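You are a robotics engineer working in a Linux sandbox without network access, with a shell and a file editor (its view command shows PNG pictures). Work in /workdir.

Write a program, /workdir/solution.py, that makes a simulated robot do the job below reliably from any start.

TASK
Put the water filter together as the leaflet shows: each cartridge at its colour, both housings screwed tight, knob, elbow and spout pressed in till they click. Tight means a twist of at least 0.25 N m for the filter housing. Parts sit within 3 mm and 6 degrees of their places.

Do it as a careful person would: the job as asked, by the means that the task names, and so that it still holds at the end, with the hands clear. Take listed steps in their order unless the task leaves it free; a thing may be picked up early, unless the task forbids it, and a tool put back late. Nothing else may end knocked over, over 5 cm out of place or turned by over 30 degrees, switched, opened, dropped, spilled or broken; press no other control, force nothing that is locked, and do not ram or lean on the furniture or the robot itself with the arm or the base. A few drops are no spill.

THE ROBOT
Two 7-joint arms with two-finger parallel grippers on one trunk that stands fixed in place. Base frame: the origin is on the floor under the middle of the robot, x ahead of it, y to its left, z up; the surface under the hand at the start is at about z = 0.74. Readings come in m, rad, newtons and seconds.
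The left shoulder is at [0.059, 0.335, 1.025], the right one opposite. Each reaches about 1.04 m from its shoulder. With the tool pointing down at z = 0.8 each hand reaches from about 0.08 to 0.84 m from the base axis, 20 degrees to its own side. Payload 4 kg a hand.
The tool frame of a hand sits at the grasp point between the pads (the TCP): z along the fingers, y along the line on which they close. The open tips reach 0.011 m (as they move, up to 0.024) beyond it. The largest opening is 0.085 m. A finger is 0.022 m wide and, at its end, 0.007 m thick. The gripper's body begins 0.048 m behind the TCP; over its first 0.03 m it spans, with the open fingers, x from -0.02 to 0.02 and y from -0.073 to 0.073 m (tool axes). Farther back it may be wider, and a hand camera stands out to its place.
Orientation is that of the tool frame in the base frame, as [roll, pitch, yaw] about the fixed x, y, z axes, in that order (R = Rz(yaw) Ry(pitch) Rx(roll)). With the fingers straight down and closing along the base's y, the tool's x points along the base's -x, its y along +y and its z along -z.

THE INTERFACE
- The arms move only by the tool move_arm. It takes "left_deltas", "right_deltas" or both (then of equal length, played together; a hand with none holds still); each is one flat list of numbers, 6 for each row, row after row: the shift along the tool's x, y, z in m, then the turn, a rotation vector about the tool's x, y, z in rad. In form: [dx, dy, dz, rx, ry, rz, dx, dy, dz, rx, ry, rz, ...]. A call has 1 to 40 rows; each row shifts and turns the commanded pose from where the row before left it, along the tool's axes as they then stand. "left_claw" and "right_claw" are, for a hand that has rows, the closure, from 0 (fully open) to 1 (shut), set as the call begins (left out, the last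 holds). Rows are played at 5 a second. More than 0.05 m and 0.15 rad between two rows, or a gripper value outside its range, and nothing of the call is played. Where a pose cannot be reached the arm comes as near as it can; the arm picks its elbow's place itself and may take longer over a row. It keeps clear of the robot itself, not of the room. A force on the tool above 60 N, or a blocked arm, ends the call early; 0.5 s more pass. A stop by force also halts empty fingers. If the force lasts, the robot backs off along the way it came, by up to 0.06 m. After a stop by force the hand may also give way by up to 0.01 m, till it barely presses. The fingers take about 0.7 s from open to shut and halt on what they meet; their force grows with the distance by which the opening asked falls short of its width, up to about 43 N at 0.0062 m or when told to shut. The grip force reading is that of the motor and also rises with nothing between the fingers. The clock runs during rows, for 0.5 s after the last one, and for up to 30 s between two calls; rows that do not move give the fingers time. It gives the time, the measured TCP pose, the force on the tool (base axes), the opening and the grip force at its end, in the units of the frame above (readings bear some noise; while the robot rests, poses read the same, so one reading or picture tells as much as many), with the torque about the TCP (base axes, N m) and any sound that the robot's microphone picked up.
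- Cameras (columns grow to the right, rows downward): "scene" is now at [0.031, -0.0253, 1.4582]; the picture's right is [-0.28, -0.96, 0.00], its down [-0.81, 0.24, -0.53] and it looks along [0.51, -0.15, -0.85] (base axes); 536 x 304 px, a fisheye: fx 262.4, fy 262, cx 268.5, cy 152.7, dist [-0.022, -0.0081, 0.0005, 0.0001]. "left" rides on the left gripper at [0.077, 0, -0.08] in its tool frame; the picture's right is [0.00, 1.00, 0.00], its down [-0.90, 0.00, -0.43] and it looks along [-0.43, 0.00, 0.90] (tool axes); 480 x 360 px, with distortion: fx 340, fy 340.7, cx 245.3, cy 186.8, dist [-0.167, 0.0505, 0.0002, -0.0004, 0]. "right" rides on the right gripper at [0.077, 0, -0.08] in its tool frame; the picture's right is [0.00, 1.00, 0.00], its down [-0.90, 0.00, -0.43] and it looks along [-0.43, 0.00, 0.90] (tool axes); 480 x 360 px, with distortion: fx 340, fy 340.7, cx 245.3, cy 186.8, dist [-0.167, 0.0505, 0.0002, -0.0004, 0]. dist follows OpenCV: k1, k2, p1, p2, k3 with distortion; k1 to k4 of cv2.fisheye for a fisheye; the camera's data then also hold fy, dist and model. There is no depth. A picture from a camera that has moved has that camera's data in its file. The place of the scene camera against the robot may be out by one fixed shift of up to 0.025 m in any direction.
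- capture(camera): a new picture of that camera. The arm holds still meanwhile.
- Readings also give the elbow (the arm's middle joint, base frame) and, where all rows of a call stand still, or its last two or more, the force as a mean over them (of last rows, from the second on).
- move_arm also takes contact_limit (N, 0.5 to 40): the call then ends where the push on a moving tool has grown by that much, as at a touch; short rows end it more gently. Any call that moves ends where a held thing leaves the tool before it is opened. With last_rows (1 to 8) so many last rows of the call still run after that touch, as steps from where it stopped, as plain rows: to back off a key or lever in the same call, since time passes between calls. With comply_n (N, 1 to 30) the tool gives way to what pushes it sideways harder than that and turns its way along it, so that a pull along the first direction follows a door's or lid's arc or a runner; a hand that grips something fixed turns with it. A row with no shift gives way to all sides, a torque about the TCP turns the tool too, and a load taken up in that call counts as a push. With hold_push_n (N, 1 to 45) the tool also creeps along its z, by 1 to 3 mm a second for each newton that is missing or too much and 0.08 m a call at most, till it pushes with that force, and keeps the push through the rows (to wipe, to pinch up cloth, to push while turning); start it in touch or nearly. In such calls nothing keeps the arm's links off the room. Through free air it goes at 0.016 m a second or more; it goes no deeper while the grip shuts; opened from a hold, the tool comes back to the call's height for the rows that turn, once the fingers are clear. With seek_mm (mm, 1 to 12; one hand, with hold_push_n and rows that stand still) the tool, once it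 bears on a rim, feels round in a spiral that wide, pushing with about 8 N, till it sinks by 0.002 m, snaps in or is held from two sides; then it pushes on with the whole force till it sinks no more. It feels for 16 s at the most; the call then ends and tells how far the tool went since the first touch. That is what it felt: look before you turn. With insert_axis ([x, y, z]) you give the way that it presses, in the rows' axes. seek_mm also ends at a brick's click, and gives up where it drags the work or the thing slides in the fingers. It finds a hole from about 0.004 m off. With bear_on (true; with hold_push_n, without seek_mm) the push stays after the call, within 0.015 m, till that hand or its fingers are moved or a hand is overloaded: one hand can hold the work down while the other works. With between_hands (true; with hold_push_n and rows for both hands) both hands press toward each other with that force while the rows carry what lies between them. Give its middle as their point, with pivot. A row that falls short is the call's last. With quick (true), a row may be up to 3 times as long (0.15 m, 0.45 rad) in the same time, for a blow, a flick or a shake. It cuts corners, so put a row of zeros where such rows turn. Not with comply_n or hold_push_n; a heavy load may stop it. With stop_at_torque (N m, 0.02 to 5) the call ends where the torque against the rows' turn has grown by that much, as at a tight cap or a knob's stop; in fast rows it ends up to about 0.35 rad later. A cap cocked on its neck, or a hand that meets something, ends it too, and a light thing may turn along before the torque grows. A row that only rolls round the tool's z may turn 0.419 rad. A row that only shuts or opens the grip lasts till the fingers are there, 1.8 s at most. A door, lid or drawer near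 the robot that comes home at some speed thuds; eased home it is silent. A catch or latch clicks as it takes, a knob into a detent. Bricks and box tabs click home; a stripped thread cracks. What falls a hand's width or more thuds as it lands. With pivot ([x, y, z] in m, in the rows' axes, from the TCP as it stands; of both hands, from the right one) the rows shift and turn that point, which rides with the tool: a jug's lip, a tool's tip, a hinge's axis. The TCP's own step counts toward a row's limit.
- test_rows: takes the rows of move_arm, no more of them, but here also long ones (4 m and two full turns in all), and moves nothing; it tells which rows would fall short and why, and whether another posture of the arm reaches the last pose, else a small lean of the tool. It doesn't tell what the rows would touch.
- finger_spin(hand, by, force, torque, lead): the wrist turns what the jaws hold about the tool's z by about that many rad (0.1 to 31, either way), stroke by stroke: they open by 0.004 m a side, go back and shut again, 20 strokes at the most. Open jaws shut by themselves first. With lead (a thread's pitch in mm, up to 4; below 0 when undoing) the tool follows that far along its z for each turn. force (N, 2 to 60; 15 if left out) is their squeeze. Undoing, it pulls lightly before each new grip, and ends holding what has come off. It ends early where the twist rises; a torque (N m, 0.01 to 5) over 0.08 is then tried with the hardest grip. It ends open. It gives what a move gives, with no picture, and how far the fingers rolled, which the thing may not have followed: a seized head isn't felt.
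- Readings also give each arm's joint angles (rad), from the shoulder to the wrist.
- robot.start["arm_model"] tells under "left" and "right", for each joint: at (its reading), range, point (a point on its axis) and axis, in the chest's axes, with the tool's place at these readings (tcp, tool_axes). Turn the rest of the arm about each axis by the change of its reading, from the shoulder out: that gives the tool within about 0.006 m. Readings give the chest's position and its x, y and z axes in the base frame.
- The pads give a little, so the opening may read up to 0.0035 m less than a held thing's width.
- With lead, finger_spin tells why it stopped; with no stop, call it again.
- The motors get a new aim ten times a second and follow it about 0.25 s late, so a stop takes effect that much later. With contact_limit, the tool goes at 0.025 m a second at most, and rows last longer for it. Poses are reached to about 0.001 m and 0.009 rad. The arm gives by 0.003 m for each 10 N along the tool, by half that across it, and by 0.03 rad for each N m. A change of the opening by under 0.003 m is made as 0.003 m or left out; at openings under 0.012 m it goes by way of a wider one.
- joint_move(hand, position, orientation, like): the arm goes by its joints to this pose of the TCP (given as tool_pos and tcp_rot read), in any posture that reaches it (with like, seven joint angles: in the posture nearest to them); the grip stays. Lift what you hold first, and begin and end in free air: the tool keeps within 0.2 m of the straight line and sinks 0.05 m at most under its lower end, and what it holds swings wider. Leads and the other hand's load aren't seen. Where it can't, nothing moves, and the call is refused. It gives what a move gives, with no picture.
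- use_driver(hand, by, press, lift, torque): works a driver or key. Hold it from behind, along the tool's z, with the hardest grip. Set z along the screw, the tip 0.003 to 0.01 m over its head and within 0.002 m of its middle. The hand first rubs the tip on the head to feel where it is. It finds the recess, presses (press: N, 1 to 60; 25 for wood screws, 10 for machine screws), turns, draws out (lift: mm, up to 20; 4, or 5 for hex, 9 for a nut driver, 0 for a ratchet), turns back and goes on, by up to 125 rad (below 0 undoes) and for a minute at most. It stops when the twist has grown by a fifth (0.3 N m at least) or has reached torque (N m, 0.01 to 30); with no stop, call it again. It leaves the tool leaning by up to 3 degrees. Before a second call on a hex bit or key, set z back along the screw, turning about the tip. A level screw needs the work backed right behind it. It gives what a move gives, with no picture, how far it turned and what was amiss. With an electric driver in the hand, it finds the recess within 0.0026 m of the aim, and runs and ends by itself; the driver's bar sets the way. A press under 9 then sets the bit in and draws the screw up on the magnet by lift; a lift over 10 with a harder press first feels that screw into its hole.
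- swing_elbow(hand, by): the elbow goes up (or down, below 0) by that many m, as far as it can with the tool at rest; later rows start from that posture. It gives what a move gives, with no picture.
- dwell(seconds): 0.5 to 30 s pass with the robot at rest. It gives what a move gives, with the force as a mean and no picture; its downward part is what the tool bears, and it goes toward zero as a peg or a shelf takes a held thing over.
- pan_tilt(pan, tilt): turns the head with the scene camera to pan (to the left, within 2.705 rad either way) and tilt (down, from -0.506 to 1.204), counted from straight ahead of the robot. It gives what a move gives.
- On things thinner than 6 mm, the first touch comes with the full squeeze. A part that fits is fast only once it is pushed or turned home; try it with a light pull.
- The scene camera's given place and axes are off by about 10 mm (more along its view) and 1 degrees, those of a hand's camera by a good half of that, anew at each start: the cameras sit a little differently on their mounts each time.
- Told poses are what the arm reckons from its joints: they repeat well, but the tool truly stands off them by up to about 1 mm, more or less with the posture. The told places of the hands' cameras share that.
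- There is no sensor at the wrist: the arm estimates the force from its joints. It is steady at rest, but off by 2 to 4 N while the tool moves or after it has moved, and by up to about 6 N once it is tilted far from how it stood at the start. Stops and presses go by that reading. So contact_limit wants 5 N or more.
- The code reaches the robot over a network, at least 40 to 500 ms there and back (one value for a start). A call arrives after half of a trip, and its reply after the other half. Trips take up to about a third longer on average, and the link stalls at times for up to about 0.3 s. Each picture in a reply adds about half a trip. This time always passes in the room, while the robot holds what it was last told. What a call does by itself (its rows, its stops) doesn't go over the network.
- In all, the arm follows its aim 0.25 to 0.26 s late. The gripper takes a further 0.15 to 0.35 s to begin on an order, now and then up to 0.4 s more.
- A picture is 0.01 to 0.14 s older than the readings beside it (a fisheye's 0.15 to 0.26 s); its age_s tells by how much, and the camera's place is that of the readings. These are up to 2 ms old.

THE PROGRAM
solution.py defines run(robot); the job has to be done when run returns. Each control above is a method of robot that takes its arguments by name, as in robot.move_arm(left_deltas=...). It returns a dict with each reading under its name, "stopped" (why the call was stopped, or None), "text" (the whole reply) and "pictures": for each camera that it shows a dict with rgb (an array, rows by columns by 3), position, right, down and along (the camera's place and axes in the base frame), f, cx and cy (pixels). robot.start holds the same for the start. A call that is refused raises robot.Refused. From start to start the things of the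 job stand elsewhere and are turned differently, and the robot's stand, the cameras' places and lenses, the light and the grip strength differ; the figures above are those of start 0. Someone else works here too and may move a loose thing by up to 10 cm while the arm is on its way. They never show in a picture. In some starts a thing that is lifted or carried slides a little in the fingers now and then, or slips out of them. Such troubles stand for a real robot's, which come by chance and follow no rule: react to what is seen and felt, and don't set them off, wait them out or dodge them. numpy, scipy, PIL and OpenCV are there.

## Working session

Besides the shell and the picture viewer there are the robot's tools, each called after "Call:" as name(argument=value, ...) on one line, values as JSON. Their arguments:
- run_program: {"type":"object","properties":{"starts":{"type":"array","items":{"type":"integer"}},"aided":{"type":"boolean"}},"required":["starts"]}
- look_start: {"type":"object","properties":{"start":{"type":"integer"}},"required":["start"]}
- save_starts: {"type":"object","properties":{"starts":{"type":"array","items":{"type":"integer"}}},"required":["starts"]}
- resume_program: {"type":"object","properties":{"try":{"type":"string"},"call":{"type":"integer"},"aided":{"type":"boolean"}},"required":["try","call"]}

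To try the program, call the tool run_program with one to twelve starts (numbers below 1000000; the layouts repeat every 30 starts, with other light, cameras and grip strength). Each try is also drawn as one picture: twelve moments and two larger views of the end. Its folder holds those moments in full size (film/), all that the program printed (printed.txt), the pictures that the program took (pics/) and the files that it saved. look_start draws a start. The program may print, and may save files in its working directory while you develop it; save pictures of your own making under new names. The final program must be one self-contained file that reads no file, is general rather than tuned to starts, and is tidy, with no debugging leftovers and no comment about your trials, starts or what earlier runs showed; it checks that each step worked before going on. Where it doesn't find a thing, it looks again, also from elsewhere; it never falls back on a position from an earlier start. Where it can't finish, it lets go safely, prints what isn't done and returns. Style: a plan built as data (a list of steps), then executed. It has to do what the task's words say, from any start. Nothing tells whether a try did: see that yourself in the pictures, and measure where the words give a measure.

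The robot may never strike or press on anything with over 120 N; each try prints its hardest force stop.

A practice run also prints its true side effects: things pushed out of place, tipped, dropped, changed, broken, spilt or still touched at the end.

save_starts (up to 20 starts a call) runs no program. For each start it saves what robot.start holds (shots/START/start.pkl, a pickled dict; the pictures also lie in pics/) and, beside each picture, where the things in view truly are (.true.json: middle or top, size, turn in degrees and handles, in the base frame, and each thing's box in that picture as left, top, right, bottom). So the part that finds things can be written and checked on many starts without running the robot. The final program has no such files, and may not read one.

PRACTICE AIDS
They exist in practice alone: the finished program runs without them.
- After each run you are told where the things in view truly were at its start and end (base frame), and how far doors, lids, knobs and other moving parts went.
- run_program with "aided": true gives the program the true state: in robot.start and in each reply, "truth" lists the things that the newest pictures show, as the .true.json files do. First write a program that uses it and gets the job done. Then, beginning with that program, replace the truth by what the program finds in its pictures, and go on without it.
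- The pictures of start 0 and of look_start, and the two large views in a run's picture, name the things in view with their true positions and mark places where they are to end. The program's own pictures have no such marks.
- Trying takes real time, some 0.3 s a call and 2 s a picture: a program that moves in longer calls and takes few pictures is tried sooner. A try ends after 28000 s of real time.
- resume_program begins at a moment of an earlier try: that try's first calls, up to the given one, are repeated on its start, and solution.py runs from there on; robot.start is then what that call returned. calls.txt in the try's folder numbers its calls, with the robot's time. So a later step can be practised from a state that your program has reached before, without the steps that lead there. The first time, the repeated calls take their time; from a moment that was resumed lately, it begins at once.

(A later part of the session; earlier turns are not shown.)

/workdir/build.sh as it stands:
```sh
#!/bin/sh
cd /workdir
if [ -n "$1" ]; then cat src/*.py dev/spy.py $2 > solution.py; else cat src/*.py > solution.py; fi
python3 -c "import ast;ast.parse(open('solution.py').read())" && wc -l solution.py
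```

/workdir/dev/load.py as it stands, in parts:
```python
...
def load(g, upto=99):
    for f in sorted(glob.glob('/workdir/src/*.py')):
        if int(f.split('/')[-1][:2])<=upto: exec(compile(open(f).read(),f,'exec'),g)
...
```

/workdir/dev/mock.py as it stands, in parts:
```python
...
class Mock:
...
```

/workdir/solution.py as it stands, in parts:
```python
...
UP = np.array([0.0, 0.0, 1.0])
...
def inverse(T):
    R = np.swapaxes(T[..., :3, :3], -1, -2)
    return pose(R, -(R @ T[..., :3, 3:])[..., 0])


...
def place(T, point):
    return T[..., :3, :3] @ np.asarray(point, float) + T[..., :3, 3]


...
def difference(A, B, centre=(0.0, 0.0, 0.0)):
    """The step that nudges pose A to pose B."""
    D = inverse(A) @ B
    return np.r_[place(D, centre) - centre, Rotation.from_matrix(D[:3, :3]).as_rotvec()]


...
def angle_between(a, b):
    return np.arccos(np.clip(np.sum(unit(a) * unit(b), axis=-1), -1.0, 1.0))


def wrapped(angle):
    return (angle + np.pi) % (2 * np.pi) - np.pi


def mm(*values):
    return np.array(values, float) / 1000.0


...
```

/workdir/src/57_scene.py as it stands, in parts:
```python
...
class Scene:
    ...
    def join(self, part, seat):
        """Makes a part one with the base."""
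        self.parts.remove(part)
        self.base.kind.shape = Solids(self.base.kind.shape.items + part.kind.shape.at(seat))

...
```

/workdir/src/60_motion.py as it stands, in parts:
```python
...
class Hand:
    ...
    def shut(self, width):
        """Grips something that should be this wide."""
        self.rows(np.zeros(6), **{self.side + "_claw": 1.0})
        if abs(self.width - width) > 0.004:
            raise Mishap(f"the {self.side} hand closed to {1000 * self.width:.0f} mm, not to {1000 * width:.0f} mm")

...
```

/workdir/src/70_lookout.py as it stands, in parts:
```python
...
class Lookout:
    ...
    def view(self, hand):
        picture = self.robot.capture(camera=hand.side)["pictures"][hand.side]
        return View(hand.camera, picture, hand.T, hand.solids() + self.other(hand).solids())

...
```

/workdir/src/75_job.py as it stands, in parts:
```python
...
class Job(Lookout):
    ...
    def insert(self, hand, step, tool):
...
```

```bash
cd /workdir; cat src/75_job.py
```

```text
# ---------------------------------------------------------------- the work

STROKE, TIGHT = 2.1, 0.5


def deviation(T, seat, kind):
    """How far a pose is from a seat: sideways, upwards and in its turn."""
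    shift, turn = np.split(difference(seat, T), 2)
    return np.hypot(*shift[:2]), shift[2], angle_between(T[:3, 2], seat[:3, 2]) if kind.round else np.linalg.norm(turn)


class Job(Lookout):
    """Takes the parts up and fits them to the base."""

    def seat_of(self, step):
        return self.scene.base.T @ pose(p=mm(*step.seat))

    def look_at_base(self, hands, point):
        """Views from these hands, each corrected by what it shows of the base."""
        views = [view for view in map(self.view, hands) if view.camera.inside(view.project(point))]
        if not (views and self.scene.track_base(views)):
            raise Mishap("the base is not where it was")
        for view in views:
            self.scene.anchor(view, point)
        return views

    # Picking up, passing on and putting down.

    def close_in(self, hand, part, grip, distances, locate):
        """Nears a part along the fingers, measuring its place anew before each leg, and grips it."""
        for distance in distances:
            locate()
            if hand.feel(backed(part.T @ grip.T, distance)) > 0.004:
                raise Mishap(f"the {hand.side} hand met something on its way to the {part.kind.name}")
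        hand.shut(grip.width)

    def take(self, hand, part, grip):
        way_out, views, planned = FITTINGS[part.kind].way_out, [], part.T

        def locate():
            views.append(self.view(hand))
            if not self.scene.track(part, views, LYING):
                part.lose()
                raise Mishap(f"the {part.kind.name} is not where it was")
            if np.linalg.norm(part.middle - place(planned, part.kind.middle)) > 0.007:
                raise Mishap(f"the {part.kind.name} has moved")

        self.park(self.other(hand))
        hand.jaws(grip.opening)
        self.travel(hand, way_out(part.T @ grip.T))
        self.close_in(hand, part, grip, (0.035, -0.001 if part.kind in (SEAL, CENTRER) else 0.0), locate)
        part.rest, part.fast = part.T[:3, :3], False
        hand.part, hand.grip, hand.refuge = part, grip, way_out(hand.T)[-1]
        hand.slide(hand.refuge, within=0.004)

    def let_go(self, hand, release):
        hand.part = None
        hand.jaws(hand.grip.width + release)
        hand.refuge = backed(hand.T, 0.075)
        hand.slide(hand.refuge, within=0.004)

    def measure_grip(self, hand, views):
        part = hand.part
        if not self.scene.track(part, views, HELD, hand.T[:3, :3]):
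            raise Mishap(f"the {part.kind.name} cannot be made out in the fingers")
        hand.grip = hand.grip._replace(T=inverse(part.T) @ hand.T)

    def hand_over(self, giver, grip):
        """Holds the part out, so that the other hand takes it with this grip."""
        taker, part, count = self.other(giver), giver.part, 4000
        spots = pose(Rotation.random(count, self.chance).as_matrix(),
                     self.chance.uniform(mm(430, -150, 880), mm(700, 150, 1080), (count, 3)))
        ways = {giver: lambda T: [T, backed(T, 0.075)], taker: lambda T: [backed(T, 0.09), T]}
        cost = 3 * spots[:, 2, 3]
        for hand, held in (giver, giver.grip), (taker, grip):
            usable = np.isfinite(cost)
            tools = spots[usable] @ held.T
            cost[usable] += rated(hand, tools[None], [held[1:]], ways[hand], self.fixtures(part), 1.9, 0.03)[0]
            cost[usable] += 10 * np.maximum(0.15 - hand.outward * backed(tools, hand.arm.hand)[:, 1, 3], 0)
        if not np.isfinite(cost.min()):
            raise Mishap("the hands find no place to meet")
        self.park(taker)
        self.travel(giver, ways[giver](spots[cost.argmin()] @ giver.grip.T))
        taker.jaws(grip.opening)
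        self.travel(taker, ways[taker](part.T @ grip.T))
        self.close_in(taker, part, grip, (0.03, 0.0), lambda: self.measure_grip(giver, list(map(self.view, self.hands))))
        taker.part, taker.grip, taker.refuge = part, grip, None
        self.let_go(giver, FITTINGS[part.kind].release)

    def set_down(self, hand, planner=None):
        """Lays the held part on a free spot of the board; with a planner, on one from which it can be fitted."""
        part, board, count = hand.part, self.scene.board, 1500
        kind, fitting, upright = part.kind, FITTINGS[part.kind], self.chance.random(count) < 0.3
        R = about(2, self.chance.uniform(-np.pi, np.pi, count)) @ np.where(upright[:, None, None], np.eye(3), part.rest)
        T = pose(R, apply(board.T, self.chance.uniform(mm(-260, -120, 0), mm(260, 80, 0), (count, 3))) - R @ kind.middle)
        lowest = (apply(T, kind.balls[:, :3])[..., 2] - kind.balls[:, 3]).min(axis=1)
        T = shifted(T, (board.T[2, 3] + BOARD_TOP / 1000 + 0.002 - lowest)[:, None] * UP)
        obstacles = self.fixtures(part)
        around = Solids(self.scene.solids(part, board)[1:] + board.solids()[2:])
        room = (around.distance(apply(T, kind.balls[:, :3]), 0.1) - kind.balls[:, 3]).min(axis=1)
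        cost = rated(hand, (T @ hand.grip.T)[None], [hand.grip[1:]], fitting.way_out, obstacles, 1.65, 0.0)[0]
        cost += np.where(room > 0.015, -15 * room, np.inf) + upright * (3.0 if kind.stem else 0.3)
        cost += 4 * np.linalg.norm(T[:, :2, 3] - mm(550, 0), axis=1) + self.chance.random(count) * 0.5
        best = [k for k in np.argsort(cost)[:6] if np.isfinite(cost[k])]
        if not best:
            raise Mishap(f"there is no free spot for the {kind.name}")
        spot = T[next((k for k in best if planner and np.isfinite(planner.best_pick(T[k], obstacles)[0])), best[0])]
        tool = spot @ hand.grip.T
        self.park(self.other(hand))
        self.travel(hand, fitting.way_out(tool)[::-1])
        hand.feel(shifted(tool, -0.003 * UP))
        self.let_go(hand, fitting.release)
        if not self.scene.track(part, [self.view(hand)], ADRIFT):
            part.lose()

    # Fitting.

    def fetch(self, step, planner):
        """Picks up the part of the step's kind that suits its seat best; returns the hand that holds it."""
        options = []
        for part in (part for part in self.scene.parts if part.kind is step.kind):
            cost, hand, grip = planner.best_pick(part.T, self.fixtures(part))
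            if hand is None:
                cost, hand, grip = planner.any_pick(part.T, self.fixtures(part), self.chance)
                cost += 10
            towards_seat = np.sign(step.seat[0]) * place(inverse(self.scene.base.T), part.middle)[0]
            options.append((cost - 6 * towards_seat, hand, part, grip))
        _, hand, part, grip = min(options, key=lambda option: option[0])
        if hand is None:
            part.lose()
            raise Mishap(f"there is no way to grip the {part.kind.name}")
        self.take(hand, part, grip)
        return hand

    def bring(self, step):
        """Gets a part to the step's seat, passing it from hand to hand or laying it down anew if need be."""
        planner = Planner(self.hands, FITTINGS[step.kind], self.seat_of(step))
        for _ in range(5):
            hand = next((hand for hand in self.hands if hand.part), None)
            if hand is None:
                self.find_lost()
                hand = self.fetch(step, planner)
            part, obstacles = hand.part, self.fixtures(hand.part)
            cost, tool = planner.best_seating(hand, hand.grip, obstacles)
            passing, grip = planner.best_taking(self.other(hand), hand.grip, obstacles) if cost > 1.5 else (np.inf, None)
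            if passing < cost:
                self.hand_over(hand, grip)
            elif np.isfinite(cost):
                self.insert(hand, step, tool)
                return part
            else:
                self.set_down(hand, planner)
        raise Mishap(f"the {step.kind.name} could not be got into a grip that fits")

    def line_up(self, hand, step, height):
        """Brings the held part right over its seat, at this height; returns the tool's pose that would seat it."""
        part, fitting = hand.part, FITTINGS[step.kind]
        for _ in range(5):
            self.measure_grip(hand, self.look_at_base(self.hands, place(self.seat_of(step), height * UP)))
            seat = self.seat_of(step)
            if part.kind.round:
                seat = pose(frame(seat[:3, 2], part.T[:3, 0]), seat[:3, 3])
            tool = seat @ hand.grip.T
            aside, above, turn = deviation(part.T, seat, part.kind)
            if aside < 0.0007 and turn < 0.03 and above < height + 0.004:
                break
            cost = hand.rate([T[None] for T in fitting.way_in(tool)], hand_balls(hand.width), self.fixtures(part),
                             fitting.room - 0.002)
            if not np.isfinite(cost[0]):
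                raise Mishap(f"the {part.kind.name} has shifted in the fingers")
            hand.feel(shifted(tool, height * UP))
        return tool

    def lower(self, hand, tool, height, enough):
        """Lowers the held part towards this height over its seat, feeling for the way in if it sticks."""
        for seeking in (False, True):
            if seeking:
                hand.seek()
                tool = pose(tool[:3, :3], np.r_[hand.T[:2, 3], tool[2, 3]])
            hand.feel(shifted(tool, height * UP))
            if hand.T[2, 3] - tool[2, 3] < enough:
                return
        raise Mishap(f"the {hand.part.kind.name} did not go in")

    def insert(self, hand, step, tool):
        part, fitting, watcher, clicks = hand.part, FITTINGS[step.kind], self.other(hand), hand.clicks
        way, seat = fitting.way_in(tool), self.seat_of(step)
        self.park(watcher)
        self.travel(hand, way)
        self.watch(watcher, [place(seat, height * UP) for height in (*fitting.entries, fitting.entries[0] + 0.015)],
                   [(way[1] @ hand.mount)[:3, 3]], [item for T in way[1:] for item in hand_solids(T, hand.width + 0.01)])
        for entry, following in zip(fitting.entries, (*fitting.entries[1:], None)):
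            tool = self.line_up(hand, step, entry + 0.004)
            if following:
                self.lower(hand, tool, following + 0.004, following + 0.01)
        self.lower(hand, tool, fitting.rest - 0.003, fitting.sunk)
        if fitting.push and hand.clicks == clicks:
            hand.push(fitting.push)
        part.fast = hand.clicks > clicks
        self.let_go(hand, fitting.release)

    def inspect(self, part, step):
        """Measures where a part lies that has been let go at its seat."""
        seat = self.seat_of(step)
        views = self.look_at_base(self.hands, place(seat, part.kind.heart))
        if not self.scene.track(part, views, ADRIFT, elsewhere=[self.seat_of(step)]):
            part.lose()
            raise Mishap(f"the {part.kind.name} is not at its seat")

    # Finishing what is on its seat but not yet home.

    def reach_over(self, part, step, height, holds, gap, way=lambda T: [T], preference=lambda T: 0.0):
        """Brings the hand that is best placed just over a part at its seat; returns it and the tool's pose there."""
        grips, seat = Grips(part.kind, holds, (gap,)), shifted(self.seat_of(step), height * UP)
        tools = seat @ grips.T
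        costs = np.array([rated(hand, tools, grips.jaws, lambda T: [shifted(T, 0.06 * UP), *way(T)], self.fixtures(part), 0.8)
                          for hand in self.hands]) + grips.cost[:, None] + preference(tools)
        if not np.isfinite(costs.min()):
            raise Mishap(f"no hand reaches the {part.kind.name} at its seat")
        side, *index = cheapest(costs)
        hand, grip = self.hands[side], grips.one(*index)
        self.park(self.other(hand))
        hand.jaws(grip.opening)
        self.travel(hand, [shifted(seat @ grip.T, 0.06 * UP), *way(seat @ grip.T)])
        if not self.scene.track_base([self.view(hand)]):
            raise Mishap("the base is not where it was")
        return hand, shifted(self.seat_of(step), height * UP) @ grip.T

    def leave(self, hand, part, step):
        """Lifts the hand off a part, and sets the other one to watch it as well."""
        hand.slide(hand.refuge, within=0.004)
        self.watch(self.other(hand), [place(self.seat_of(step), part.kind.heart)], [(hand.T @ hand.mount)[:3, 3]])

    def slip_down(self, part, step):
        """Pushes a sealing ring down round its boss, with a fingertip on its high side and one opposite."""
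        lean = part.T[:3, 2] * (1, 1, 0)
        hand, tool = self.reach_over(part, step, 0.0, from_above(45, 9.7, steepest=20), 0,
                                     preference=lambda T: -2 * (T[..., :3, 1] @ unit(lean)) ** 2)
        hand.feel(shifted(tool, 0.02 * UP), shifted(tool, -0.001 * UP), force=12.0)
        self.leave(hand, part, step)

    def click_in(self, part, step):
        """Presses on a part's top with the closed fingertips."""
        fitting = FITTINGS[part.kind]
        hand, tool = self.reach_over(part, step, 0.0, from_above(0, fitting.top + 5.7, steepest=30), 0)
        clicks = hand.clicks
        hand.feel(shifted(tool, 0.015 * UP), shifted(tool, -0.003 * UP))
        if hand.clicks == clicks:
            hand.push(52.0)
        part.fast = hand.clicks > clicks
        self.leave(hand, part, step)

    def screw_tight(self, part, step):
        """Turns a housing down its thread, stroke by stroke, till it resists."""
        def arc(T, count=5):
            axis = self.seat_of(step)
            return [axis @ pose(about(2, -STROKE * k), -0.0012 * k * UP) @ inverse(axis) @ T for k in np.linspace(0, 1, count)]

        height = deviation(part.T, self.seat_of(step), part.kind)[1]
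        hand, tool = self.reach_over(part, step, height, from_above(48.5, 90, 14, steepest=20), 6, arc)
        if hand.feel(shifted(tool, 0.04 * UP), tool) > 0.004:
            raise Mishap("the fingers did not get round the housing")
        stroke, opening = arc(tool, 17), hand.opening
        for _ in range(16):
            hand.shut(0.048)
            idle = hand.torque[2]
            hand.play(stroke[1:], 0.03, stop_at_torque=TIGHT)
            part.fast = hand.torque[2] - idle > 0.8 * TIGHT
            hand.jaws(opening)
            if part.fast:
                break
            turned = np.argmin([np.linalg.norm(difference(hand.T, T)) for T in stroke])
            hand.play(stroke[turned::-1], 0.03)
        hand.refuge = shifted(hand.T, 0.06 * UP)
        self.leave(hand, part, step)

    # Steps.

    def is_on(self, part, step):
        """Whether a part is on its guide, if not yet home."""
        aside, above, turn = deviation(part.T, self.seat_of(step), part.kind)
        return aside < 0.005 and above < FITTINGS[part.kind].sunk + 0.002 and turn < (0.45 if part.kind is SEAL else 0.1)

    def is_home(self, part, step):
        aside, above, turn = deviation(part.T, self.seat_of(step), part.kind)
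        return max(aside, abs(above)) < 0.0025 and turn < 0.1 and (part.fast or not step.fastened)

    def advance(self, step, afresh):
        """Does what a step still lacks, and checks it; afresh, a part that lies on the seat is taken up again."""
        if not any(hand.part for hand in self.hands):
            self.find_lost()
        loose = [part for part in self.scene.parts if all(hand.part is not part for hand in self.hands)]
        part = next((part for part in loose if part.kind is step.kind and self.is_on(part, step)), None)
        if part is None or not part.fast and (afresh or not step.finish):
            part = self.bring(step)
            self.inspect(part, step)
        if step.finish and self.is_on(part, step) and not self.is_home(part, step):
            step.finish(self, part, step)
            self.inspect(part, step)
        if not self.is_home(part, step):
            raise Mishap(f"the {part.kind.name} is not home")
        self.scene.join(part, pose(p=mm(*step.seat)))

    def recover(self):
        """Takes both hands back into free air."""
        self.keep_above(None)
        for hand in self.hands:
            if hand.part is None and hand.width < hand.opening - 0.002:
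                hand.jaws(hand.opening)
            if hand.refuge is not None and np.linalg.norm(hand.T[:3, 3] - hand.refuge[:3, 3]) > 0.005:
                hand.play([hand.refuge], 0.02)

    def withdraw(self):
        """Lays down what is still held, and takes the hands clear."""
        for hand in self.hands:
            if hand.part:
                self.set_down(hand)
        for hand in self.hands:
            self.park(hand)
```

```bash
cd /workdir; cat dev/ds.py; cat dev/t2.py dev/t3.py dev/load.py dev/cal0.py; ls runs; head -30 runs/009_start0/calls.txt 2>/dev/null | cut -c1-200; python3 -c "
import json,glob
f=glob.glob('shots/0/pics/*scene*.true.json')[0]
print(json.dumps(json.load(open(f)))[:2500])"
```

```text
import os, pickle, time
START=int(os.getcwd().split('start')[-1])
LOG=open('log.txt','w')
def log(*a): print(*a,file=LOG,flush=True)
class Spy:
    def __init__(s,r): s.r=r; s.start=r.start; s.Refused=r.Refused
    def __getattr__(s,n):
        def f(**k):
            try: r=getattr(s.r,n)(**k)
            except s.r.Refused as e: log(n,'REFUSED',e); raise
            if n!='capture': log(n,k.get('hand',''),r['t'],r['stopped'],r.get(k.get('hand','')+'_joint angles'),np.round(k.get('like',0),2))
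            return r
        return f
def viewpoint(hand,target,eye,obstacles):
    span=np.linalg.norm(eye-target)
    shifts=np.array([(0,0,0),(-.05,0,0),(-.1,0,0),(0,.05,0),(0,-.05,0),(0,0,.04),(-.06,0,.04),(.05,0,0),(-.15,0,.04)])
    eyes=eye+shifts; rolls=about(2,np.arange(16)*np.pi/8)
    T=(pose(frame(target-eyes)[:,None]@rolls,eyes[:,None])@inverse(hand.mount)).reshape(-1,1,4,4)
    cost,q=hand.rate(T,hand.balls(),obstacles,0.01)
    cost+=np.repeat(np.linalg.norm(shifts,axis=1)*5,16)
    k=cost.argmin(); log('view',np.round(target,2),np.round(eye,2),cost[k],shifts[k//16])
    return hand.arm.solve(T[k,0],q[k]) if np.isfinite(cost[k]) else None
def run(robot):
    robot=Spy(robot); rd=dict(robot.start); H=[Hand(robot,s,rd) for s in('left','right')]; chance=np.random.default_rng(0)
    slab=block((200,-900,0),(1300,900,1012),TABLE)+TRUNK
    shots=[]
    def shot(h,tag):
        r=robot.capture(camera=h.side); shots.append(dict(side=h.side,tag=tag,pic=r['pictures'][h.side],truth=r.get('truth'),readings={k:v for k,v in rd.items() if k not in('pictures','truth','text')}))
    def other(h): return H[1-H.index(h)]
    def go(h,q,obs):
        if q is None: log('NO POSE'); return False
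        t=time.process_time(); way=h.route(q,obs,chance); log('route',len(way),round(time.process_time()-t,2))
        for x in way: h.swing(x)
        return True
    def look(h,target,eye,world,tag):
        obs=Solids(world+other(h).solids())
        if go(h,viewpoint(h,np.array(target),np.array(eye),obs),obs): shot(h,tag)
    for h in H:
        if h.T[2,3]<1.06: h.slide(shifted(h.T,(1.07-h.T[2,3])*UP))
        shot(h,'start')
    l=START%30
    by={1:-.06,2:-.11,3:-.06,4:-.06,5:-.06,6:.09,7:.04,9:-.01,10:-.06,11:-.01,12:.09,13:-.06,14:-.01,15:-.01,16:.09,17:-.01,18:-.01,19:-.01,20:-.11,21:-.01,22:.04,24:-.06,25:-.11,26:-.01,29:-.01}
    S=pose(about(2,np.pi/2),[.639,by[l],.74]) if l in by else pose(about(2,-np.pi/2),[.661,.01,.74] if l in(0,28) else [.711,-.04,.74])
    for h in H:
        o=h.outward
        look(h,(.68,o*.05,.75),(.48,o*.18,1.17),slab,'wide')
        look(h,(.74,o*.28,.75),(.60,o*.18,1.15),slab,'wide')
        look(h,(.52,o*.30,.75),(.52,o*.44,1.17),slab,'wide')
    world=block((200,-900,0),(1300,900,905),TABLE)+TRUNK
    for k in range(6): world+=block((-255,135+k*15,0),(255,360,45*(k+1)),WHITE,T=S)
    for h in H:
        o=h.outward; sx=np.sign(S[1,0])*o; b=S[:3,3]
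        look(h,place(S,mm(sx*230,-130,10)),place(S,mm(sx*230,-130,10))+[-.1,o*.08,.32],world,'side')
        look(h,place(S,mm(sx*230,80,10)),place(S,mm(sx*230,80,10))+[.04,-o*.1,.32],world,'side')
        look(h,b+[0,o*.03,.05],b+[0,-o*.08,.27],world,'close')
        look(h,b+[0,o*.03,.05],b+[-.08,o*.08,.27],world,'close')
        look(h,b+[0,o*.03,.05],b+[.03,o*.15,.26],world,'close')
        look(h,(.6,o*.3,.75),(.38,o*.5,1.2),world,'park')
    if START%30 in (0,3):
        L,R=H; obs=Solids(slab+R.solids())
        for yaw in (0,np.pi/2,np.pi):
            T=pose(frame(-UP,[np.cos(yaw),np.sin(yaw),0]),[.5,.2,1.06]); q=L.arm.sketch(T,0.45)[0]
            go(L,L.arm.solve(T,q),Solids(slab+R.solids()))
            if yaw==0: L.jaws(.04); look(R,(.5,.2,1.19),(.5,-.1,1.22),slab,'hand')
            else: shot(R,'hand')
    pickle.dump(dict(start={k:v for k,v in robot.start.items()},shots=shots,S=S),open('shots.pkl','wb'))
from cal0 import *
import time
MID={'swan neck spout':mm(21.5,0,63),'valve knob':mm(0,0,10),'inlet elbow':mm(-8,0,22)}
def check(K,P,tr):
    mid=MID.get(K.name,K.middle)
    t=min([t for t in tr if t['name']==K.name],key=lambda t:np.linalg.norm(t['centre']-place(P,mid)))
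    e=(place(P,mid)-t['centre'])*1000; tilt=np.degrees(angle_between(P[:3,2],UP))-t['tilt']
    yaw=0 if K.round else np.degrees(wrapped(np.arctan2(P[1,0],P[0,0])-np.radians(t['yaw'])))
    return e,tilt,yaw
def one(k):
    d,cams,V,tr=getviews(k,('wide','side','close')); sc=Scene(np.random.default_rng(0)); t0=time.process_time()
    W=[v for v in V if v.tag=='wide']; assert sc.find_station(W); sc.find_leaflet(W); o=f"{k}"; out=[]
    t=[t for t in tr if 'leaflet' in t['name']][0]; R=pose(about(2,np.radians(t['yaw'])),[*t['centre'][:2],.74])@pose(p=[0,-.0992,0]); o+=f" leaf {sc.leaflet.score:.2f} {np.round(difference(R,sc.leaflet.T)[[0,1,5]]*1000)}"
    sc.base.T,sc.board.T,sh=calibrate(V,sc.base.T,sc.board.T,(4,3,2,2)); sc.find_tray(V)
    t=[t for t in tr if 'tray' in t['name']][0]; R=pose(about(2,np.radians(t['yaw']+90)),[*t['centre'][:2],.74]); e=difference(R,sc.tray.T)*1000; e[5]=wrapped(e[5]/500)*500; o+=f" tray {sc.tray.score:.2f} {np.round(e[[0,1,5]])} "
    bad=''
    for p in sc.parts:
        ok=sc.find(p,V); o+=f" {p.rating*100:.0f}"
        if not ok: bad+=f'\n     {p.kind.name} NOT FOUND'; continue
        e,tilt,yaw=check(p.kind,p.T,tr); out.append((p.kind.name,e,tilt,yaw,p.rating))
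        if np.linalg.norm(e)>3 or abs(tilt)>6 or abs(yaw)>8: bad+=f'\n     {p.kind.name} {np.round(e,1)} {tilt:.0f} {yaw:.0f}'
    pickle.dump(dict(B=sc.base.T,D=sc.board.T,L=sc.leaflet.T,Y=sc.tray.T,parts=[(p.kind.name,p.T) for p in sc.parts if p.T is not None],out=out,cor={h:c.correction for h,c in cams.items()}),open(f'/workdir/data/fit{k}.pkl','wb'))
    return o+f" t {time.process_time()-t0:.0f}"+bad
if __name__=='__main__':
    for o in Pool(2).imap(one,list(map(int,sys.argv[1:])) or range(30)): print(o,flush=True)
# planner feasibility on the true layouts
from load import *
load(globals(),62)
from mock import Mock
import time, os
from multiprocessing import Pool
SEATS=[(SEAL,(-45,12,44)),(SEAL,(45,12,44)),(PLEATED,(-45,12,58)),(RESIN,(45,12,58)),(CENTRER,(-45,12,140)),(CENTRER,(45,12,140)),(HOUSING,(-45,12,48)),(HOUSING,(45,12,48)),(KNOB,(105,-28,50)),(ELBOW,(-105,12,46)),(SPOUT,(105,20,46))]
def scene_of(k):
    f=pickle.load(open(f'/workdir/data/fit{k}.pkl','rb')); sc=Scene(np.random.default_rng(0))
    sc.base.T,sc.board.T,sc.leaflet.T,sc.tray.T=f['B'],f['D'],f['L'],f['Y']; left=list(f['parts'])
    for p in sc.parts:
        for i,(n,T) in enumerate(left):
            if n==p.kind.name: p.T=T; del left[i]; break
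    return sc
def one(k):
    sc=scene_of(k); m=Mock(globals(),k); rd=dict(m.start); H=[Hand(m,s,rd) for s in('left','right')]; o=f'{k:2d}'; t0=time.process_time()
    for K,xyz in SEATS:
        if os.environ.get('ONLY') and K.name.split()[0] not in os.environ['ONLY']:
            ps=[p for p in sc.parts if p.kind is K and p.T is not None]
            if ps: sc.join(ps[0],pose(p=mm(*xyz)))
            continue
        seat=pose(p=mm(*xyz)); pl=Planner(H,FITTINGS[K],sc.base.T@seat); opts=[]
        for p in sc.parts:
            if p.kind is K and p.T is not None: opts.append((*pl.best_pick(p.T,Solids(TRUNK+sc.solids(p))),p))
        if not opts: o+=' |  --   '; continue
        c,h,g,p=min(opts,key=lambda x:x[0]-6*np.sign(xyz[0])*place(inverse(sc.base.T),x[3].middle)[0]); ob=Solids(TRUNK+sc.solids(p))
        if h is None: c,h,g=pl.any_pick(p.T,ob,sc.chance); o+=f' | NONE {K.name[:4]} any {c:.1f} '+(f'{h.side} w{g.width*1000:.0f} {np.round((p.T@g.T)[:3,2],2)}' if h else '')
        else:
            d,T=pl.best_seating(h,g,ob); t,g2=pl.best_taking(H[1-H.index(h)],g,ob) if d>1.5 else (np.inf,0)
            if t<d: T=pl.best_seating(H[1-H.index(h)],g2,ob)[1]
            tl=lambda T:round(np.degrees(angle_between(T[:3,2],-UP)))
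            o+=f" | {h.side[0]}{'>' if t<d else ''} {tl(p.T@g.T)}/{tl(T)} {c:.1f} w{g.width*1000:.0f}"
        sc.join(p,seat)
    return o+f' t{time.process_time()-t0:.0f}'
if __name__=='__main__':
    t=time.process_time()
    for K,f in FITTINGS.items(): print(K.name,f.grips.T.shape[:2],end='; ')
    print(time.process_time()-t)
    for o in Pool(2).imap(one,list(map(int,sys.argv[1:])) or range(30)): print(o,flush=True)
import glob, pickle, numpy as np, cv2, sys
sys.path.insert(0,'/workdir/tools')
from mont import mont
def load(g, upto=99):
    for f in sorted(glob.glob('/workdir/src/*.py')):
        if int(f.split('/')[-1][:2])<=upto: exec(compile(open(f).read(),f,'exec'),g)
def overlay(view, matches, scale=2, rgb=None):
    im=cv2.resize(np.clip(view.rgb if rgb is None else rgb,0,255).astype(np.uint8)[...,::-1],None,fx=scale,fy=scale,interpolation=cv2.INTER_CUBIC)
    for m in matches:
        for t,o,n,s in zip(m.targets,m.offsets,m.normals,m.sure):
            p=(t-o*n+0.5)*scale-0.5
            cv2.circle(im,tuple(np.round(p*8).astype(int)),8,(0,255,0) if abs(o)<1 and s>0.3 else (0,0,255),-1,cv2.LINE_AA,3)
    return im
# truth-initialised calibration, for statistics only
from load import *
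load(globals(),60)
from multiprocessing import Pool
def getviews(k,tags=('wide','side','close','park')):
    d=pickle.load(open(f'/workdir/data/{k}.pkl','rb')); cams={}; V=[]
    for s in d['shots']:
        if s['tag'] not in tags: continue
        h=s['side']; cams.setdefault(h,Camera(s['pic'])); T=tool_pose(s['readings'],h); w=s['readings'][h+'_gripper_width']
        v=View(cams[h],s['pic'],T,Solids(pads(w)+hand_body(w)).at(T)); v.tag=s['tag']; v.side=h; v.w=w; V.append(v)
    truth={}
    for s in d['shots']:
        for t in s['truth'] or []: truth[(t['name'],tuple(np.round(t['centre'],2)))]=t
    tr=[]
    for t in truth.values():
        if not any(t['name']==u['name'] and np.linalg.norm(np.subtract(t['centre'],u['centre']))<.01 for u in tr): tr.append(t)
    return d,cams,V,tr
def one(k):
    d,cams,V,tr=getviews(k); S=d['S']; sh=Solids(BASE.shape.items+BOARD.shape.items); out={}
    for h,cam in cams.items():
        x=np.zeros(10); vs=[v for v in V if v.side==h]
        for reach in (16,14,12,10,8,6,4,3,2,2):
            cam.correction=nudged(np.eye(4),x[:6]); So=lambda x:nudged(S,[*x[6:9],0,0,x[9]])
            ms=[Match(v,sh,So(x),[],reach) for v in vs]
            res=lambda x:np.concatenate([m.residuals(So(x),nudged(m.view.told,x[:6])) for m in ms])
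            W=np.concatenate([m.weights for m in ms])
            x=least_squares(res,W,x,[.006]*3+[.01]*3+[.001]*3+[.002],reach*.5)
        out[h]=x; r=res(x); print(k,h,np.round(x*1000,1),round(np.sum(W*(np.abs(r)<.8))/W.sum(),2),flush=True)
    return out
if __name__=='__main__':
    pickle.dump(Pool(2).map(one,range(30)),open('/workdir/dev/cal0.pkl','wb'))
002_start1
004_start0
005_start0
005_start28
005_start3
006_start0
007_start0
008_start118
008_start28
008_start58
008_start88
009_start123
009_start153
009_start3
009_start33
009_start63
009_start93
010_start0
010_start20
010_start3
010_start8
011_start1
011_start10
011_start11
011_start12
011_start13
011_start14
011_start2
011_start4
011_start5
011_start6
011_start7
011_start9
012_start15
012_start16
012_start17
012_start18
012_start19
012_start21
012_start22
012_start23
012_start24
012_start25
012_start26
012_start27
013_start28
013_start29
{"time_s": 0.0, "things": [{"name": "sealing ring", "centre": [0.551, 0.265, 0.761], "size": [0.052, 0.051, 0.004], "yaw": -90.0, "tilt": 0, "foot_top_z": [0.759, 0.763], "box": [131, 149, 144, 163]}, {"name": "pleated cartridge", "centre": [0.636, 0.18, 0.798], "size": [0.034, 0.034, 0.092], "yaw": -90.0, "tilt": 0, "foot_top_z": [0.752, 0.844], "box": [146, 111, 165, 135]}, {"name": "centring ring", "centre": [0.715, 0.182, 0.756], "size": [0.042, 0.041, 0.008], "yaw": -145.0, "tilt": 0, "foot_top_z": [0.752, 0.76], "box": [154, 109, 164, 119]}, {"name": "sealing ring", "centre": [0.551, 0.18, 0.761], "size": [0.052, 0.051, 0.004], "yaw": -90.0, "tilt": 0, "foot_top_z": [0.759, 0.763], "box": [153, 143, 167, 156]}, {"name": "resin cartridge", "centre": [0.7, 0.266, 0.798], "size": [0.034, 0.034, 0.092], "yaw": 177.0, "tilt": 0, "foot_top_z": [0.752, 0.844], "box": [125, 105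, 144, 128]}, {"name": "centring ring", "centre": [0.47, 0.261, 0.744], "size": [0.042, 0.041, 0.008], "yaw": 160.0, "tilt": 0, "foot_top_z": [0.74, 0.748], "box": [135, 172, 148, 185]}, {"name": "filter housing", "centre": [0.765, -0.171, 0.777], "size": [0.053, 0.052, 0.112], "yaw": 170.0, "tilt": 91, "foot_top_z": [0.75, 0.804], "box": [231, 71, 259, 85]}, {"name": "filter housing", "centre": [0.736, -0.255, 0.777], "size": [0.053, 0.052, 0.112], "yaw": -123.0, "tilt": 91, "foot_top_z": [0.75, 0.805], "box": [261, 63, 282, 92]}, {"name": "swan neck spout", "centre": [0.626, -0.2, 0.817], "size": [0.061, 0.018, 0.128], "yaw": -90.0, "tilt": 4, "foot_top_z": [0.751, 0.883], "box": [255, 79, 274, 106]}, {"name": "inlet elbow", "centre": [0.571, -0.169, 0.76], "size": [0.034, 0.018, 0.044], "yaw": 39.0, "tilt": 91, "foot_top_z": [0.748, 0.771], "box": [254, 112, 267, 122]}, {"name": "valve knob", "centre": [0.489, -0.262, 0.756], "size": [0.026, 0.026, 0.02], "yaw": -42.0, "tilt": 36, "foot_top_z": [0.737, 0.774], "box": [290, 127, 299, 135]}, {"name": "filter base", "centre": [0.661, 0.01, 0.784], "size": [0.25, 0.1, 0.064], "yaw": -90.0, "tilt": 0, "foot_top_z": [0.752, 0.816], "box": [167, 90, 242, 132]}, {"name": "filter parts board", "centre": [0.641, 0.01, 0.754], "size": [0.6, 0.28, 0.028], "yaw": -90.0, "tilt": 0, "foot_top_z": [0.74, 0.768], "box": [128, 75, 302, 177]}]}
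```

```bash
cd /workdir; df -h /workdir | tail -1; cat > dev/spy.py <<'EOF'


# ---------------------------------------------------------------- development aids
import os, sys, time, pickle, traceback
START = int(os.getcwd().split('start')[-1])
LOG, DUMP = open('log.txt', 'w'), open('dump.pkl', 'wb')
SPY = dict(t=0.0, n=0, pics=0, truth=[], job=None)
MID = {'swan neck spout': mm(21.5, 0, 63), 'valve knob': mm(0, 0, 10), 'inlet elbow': mm(-8, 0, 22), 'filter base': mm(0, 0, 44)}
def log(*a): print(f"{SPY['t']:6.1f}", *a, file=LOG, flush=True)
def dump(**k): pickle.dump(dict(k, t=SPY['t'], n=SPY['n']), DUMP); DUMP.flush()
def r_(v, k=1, d=1): return ' '.join(f'{x:.{d}f}' for x in np.ravel(v) * k)
def where():
    f, names = sys._getframe(2), []
    while f:
        if f.f_code.co_name not in ('call', 'rows', 'f', 'g', '<lambda>', 'persist', 'run', 'plain_run', '<module>', 'advance', 'bring', '<listcomp>', '<genexpr>') and 'Mishap' in f.f_globals: names.append(f.f_code.co_name)
        f = f.f_back
    return '/'.join(names[::-1][-4:])
def versus(kind, P):
    ts = [t for tr in SPY['truth'][-2:] for t in tr or [] if t['name'] == kind.name]
    if not ts or P is None: return 'no truth'
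    c = place(P, MID.get(kind.name, kind.middle)); t = min(ts[::-1], key=lambda t: round(np.linalg.norm(t['centre'] - c), 2))
    yaw = '' if kind.round else f" yaw {np.degrees(wrapped(np.arctan2(P[1, 0], P[0, 0]) - np.radians(t['yaw']))):.1f}"
    return f"ERR {r_(c - t['centre'], 1000)} tilt {np.degrees(angle_between(P[:3, 2], UP)):.1f}/{t['tilt']}{yaw} true {r_(t['centre'], 1000, 0)}"
class Spy:
    def __init__(s, r): s.r = r; s.start = r.start; s.Refused = r.Refused
    def __getattr__(s, n):
        def f(**k):
            SPY['n'] += 1
            try: r = getattr(s.r, n)(**k)
            except s.r.Refused as e: log('#', SPY['n'], where(), n, 'REFUSED', str(e)[:150]); raise
            if n == 'capture':
                SPY['pics'] += 1; SPY['truth'].append(r.get('truth')); log('#', SPY['n'], where(), 'pic', SPY['pics'], k['camera']); return r
            SPY['t'] = r['t']; h = k.get('hand') or ('left' if 'left_deltas' in k else 'right')
            job = SPY['job']; p = np.array(r[h + '_tool_pos'])
            if job and job.scene.base.T is not None: p = place(inverse(job.scene.base.T), p)
            opts = ' '.join(f'{a}={b:.2f}' for a, b in k.items() if isinstance(b, (int, float)))
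            rows = len(k[h + '_deltas']) // 6 if h + '_deltas' in k else ''
            log('#', SPY['n'], where(), h[0].upper(), n[:5], rows, opts, '| p', r_(p, 1000), '| F', r_(r[h + '_wrist_force']), '| M', r_(r[h + '_ft_torque'], 1, 2), '| w', r_(r[h + '_gripper_width'], 1000),
                f"STOP {r['stopped'][:70]}" if r['stopped'] else '', f"HEARD {r['heard']}" if r.get('heard') else '')
            return r
        return f
def wrap(cls, name, after):
    inner = getattr(cls, name)
    def g(*a, **k):
        out = inner(*a, **k); after(out, *a, **k); return out
    setattr(cls, name, g)
def tag(view, self, hand):
    view.number = SPY['pics']; dump(what='view', number=view.number, side=hand.side, told=view.told, tool=view.tool, hands=view.hands, truth=SPY['truth'][-1])
wrap(Lookout, 'view', tag)
def seen(views): return [(v.number, v.told, v.camera.correction) for v in views]
plain_follow = follow
def follow(kind, T, views, others, spread, chance, axes=None):
    c = time.process_time(); fit = plain_follow(kind, T, views, others, spread, chance, axes)
    log('  follow', kind.name, where(), [v.number for v in views], f'share {fit.share:.2f} n {fit.found:.0f} moved', r_(place(fit.T, kind.middle) - place(T, kind.middle), 1000), f'{np.degrees(np.linalg.norm(difference(T, fit.T)[3:])):.1f}deg', versus(kind, fit.T), f'cpu {time.process_time() - c:.1f}')
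    dump(what='follow', kind=kind.name, shape=kind.shape.items, T=T, views=seen(views), others=others, spread=spread, axes=axes, out=fit.T, share=fit.share, where=where())
    return fit
def found(ok, self, part, views, near=None):
    SPY['truth'].append([t for v in views for t in SPY['truth'][:] [SPY['index'][v.number]] or []]); SPY['truth'].append(SPY['truth'][-1])
    log('  find', part.kind.name, len(views), f'rating {part.rating:.2f}', versus(part.kind, part.T))
SPY['index'] = {}
wrap(Lookout, 'view', lambda view, *a: SPY['index'].update({view.number: len(SPY['truth']) - 1}))
wrap(Scene, 'find', found)
wrap(Job, '__init__', lambda out, self, robot: SPY.update(job=self))
wrap(Job, 'survey', lambda out, self: dump(what='scene', B=self.scene.base.T, D=self.scene.board.T, L=self.scene.leaflet.T, Y=self.scene.tray.T, parts=[(p.kind.name, p.T) for p in self.scene.parts], cor={h.side: h.camera.correction for h in self.hands}))
plain_print = print
def print(*a, **k):
    plain_print(*a, **k) if k or not str(a[0]).startswith('done:') else None
    if not k: log('====', *a, f'(cpu {time.process_time():.0f})')
plain_run = run
def run(robot):
    try: plain_run(Spy(robot))
    except Exception: log(traceback.format_exc()); raise
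    plain_print('end', SPY['t'], 'calls', SPY['n'], 'pics', SPY['pics'], 'cpu', round(time.process_time()))
EOF
cat > dev/dry2.py <<'EOF'
"""Dry run of the job with stubbed perception."""
import sys, os, pickle, numpy as np
sys.path.insert(0,'/workdir/dev')
from mock import Mock
def one(st):
    os.makedirs(f'/tmp/dry_start{st}',exist_ok=True); os.chdir(f'/tmp/dry_start{st}')
    g={}; exec(compile(open('/workdir/solution.py').read(),'/workdir/solution.py','exec'),g)
    f=pickle.load(open(f'/workdir/data/fit{st%30}.pkl','rb')); S=g['Scene']; left=list(f['parts'])
    def station(s,v): s.base.T,s.board.T=f['B'],f['D']; return True
    def leaflet(s,v): s.leaflet.T=f['L']; return True
    def tray(s,v): s.tray.T=f['Y']
    def find(s,p,v,near=None):
        for i,(n,T) in enumerate(left):
            if n==p.kind.name: p.T=T; del left[i]; return True
    S.find_station,S.find_leaflet,S.find_tray,S.find=station,leaflet,tray,find
    g['calibrate']=lambda v,a,b,r:(a,b,1)
    S.track_base=lambda s,v:True; S.anchor=lambda s,v,p:None
    def track(s,part,views,spread,axes=None,elsewhere=()):
        if elsewhere and (part.kind.name!='filter housing' or part.fast) and (part.kind.name!='sealing ring' or 'slip' in seen): part.T=elsewhere[0]
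        return True
    S.track=track; seen=set()
    H=g['Hand']; shut=H.shut
    def sh(h,w): m.aim=w; shut(h,w); m.aim=0
    H.shut=sh
    class M(Mock):
        aim=0; strokes=0
        def close(s,h,w): return max(w,s.aim)
        def move_arm(s,**k):
            r=Mock.move_arm(s,**k); fr=sys._getframe(); names=[]
            while fr: names.append(fr.f_code.co_name); fr=fr.f_back
            if 'slip_down' in names: seen.add('slip')
            if 'push' in names and ('click_in' in names or g['SPY']['job'].scene.parts.__len__()==1): r['heard']='snap'
            if 'stop_at_torque' in k:
                s.strokes+=1
                if s.strokes%3==0: r['left_ft_torque']=r['right_ft_torque']=[0,0,.6]
            return r
    m=M(g,st); g['run'](m); print(st,'t',round(m.t),'calls',m.calls,flush=True)
if __name__=='__main__':
    from multiprocessing import Pool
    Pool(2,maxtasksperchild=1).map(one,list(map(int,sys.argv[1:])),1)
EOF
export OMP_NUM_THREADS=1 OPENBLAS_NUM_THREADS=1; ./build.sh dev; time python3 dev/dry2.py 3 0 2>&1 | tail -40
```

```text
/dev/vda        252G  2.3G   79G   3% /
2030 solution.py
end 853.4 calls 444 pics 127 cpu 64
0 t 853 calls 317
housing screwed over the pleated cartridge: no free way for the left hand
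end 825.3 calls 448 pics 128 cpu 64
3 t 825 calls 320
real	1m5.107s
user	2m7.552s
sys	0m0.686s
```

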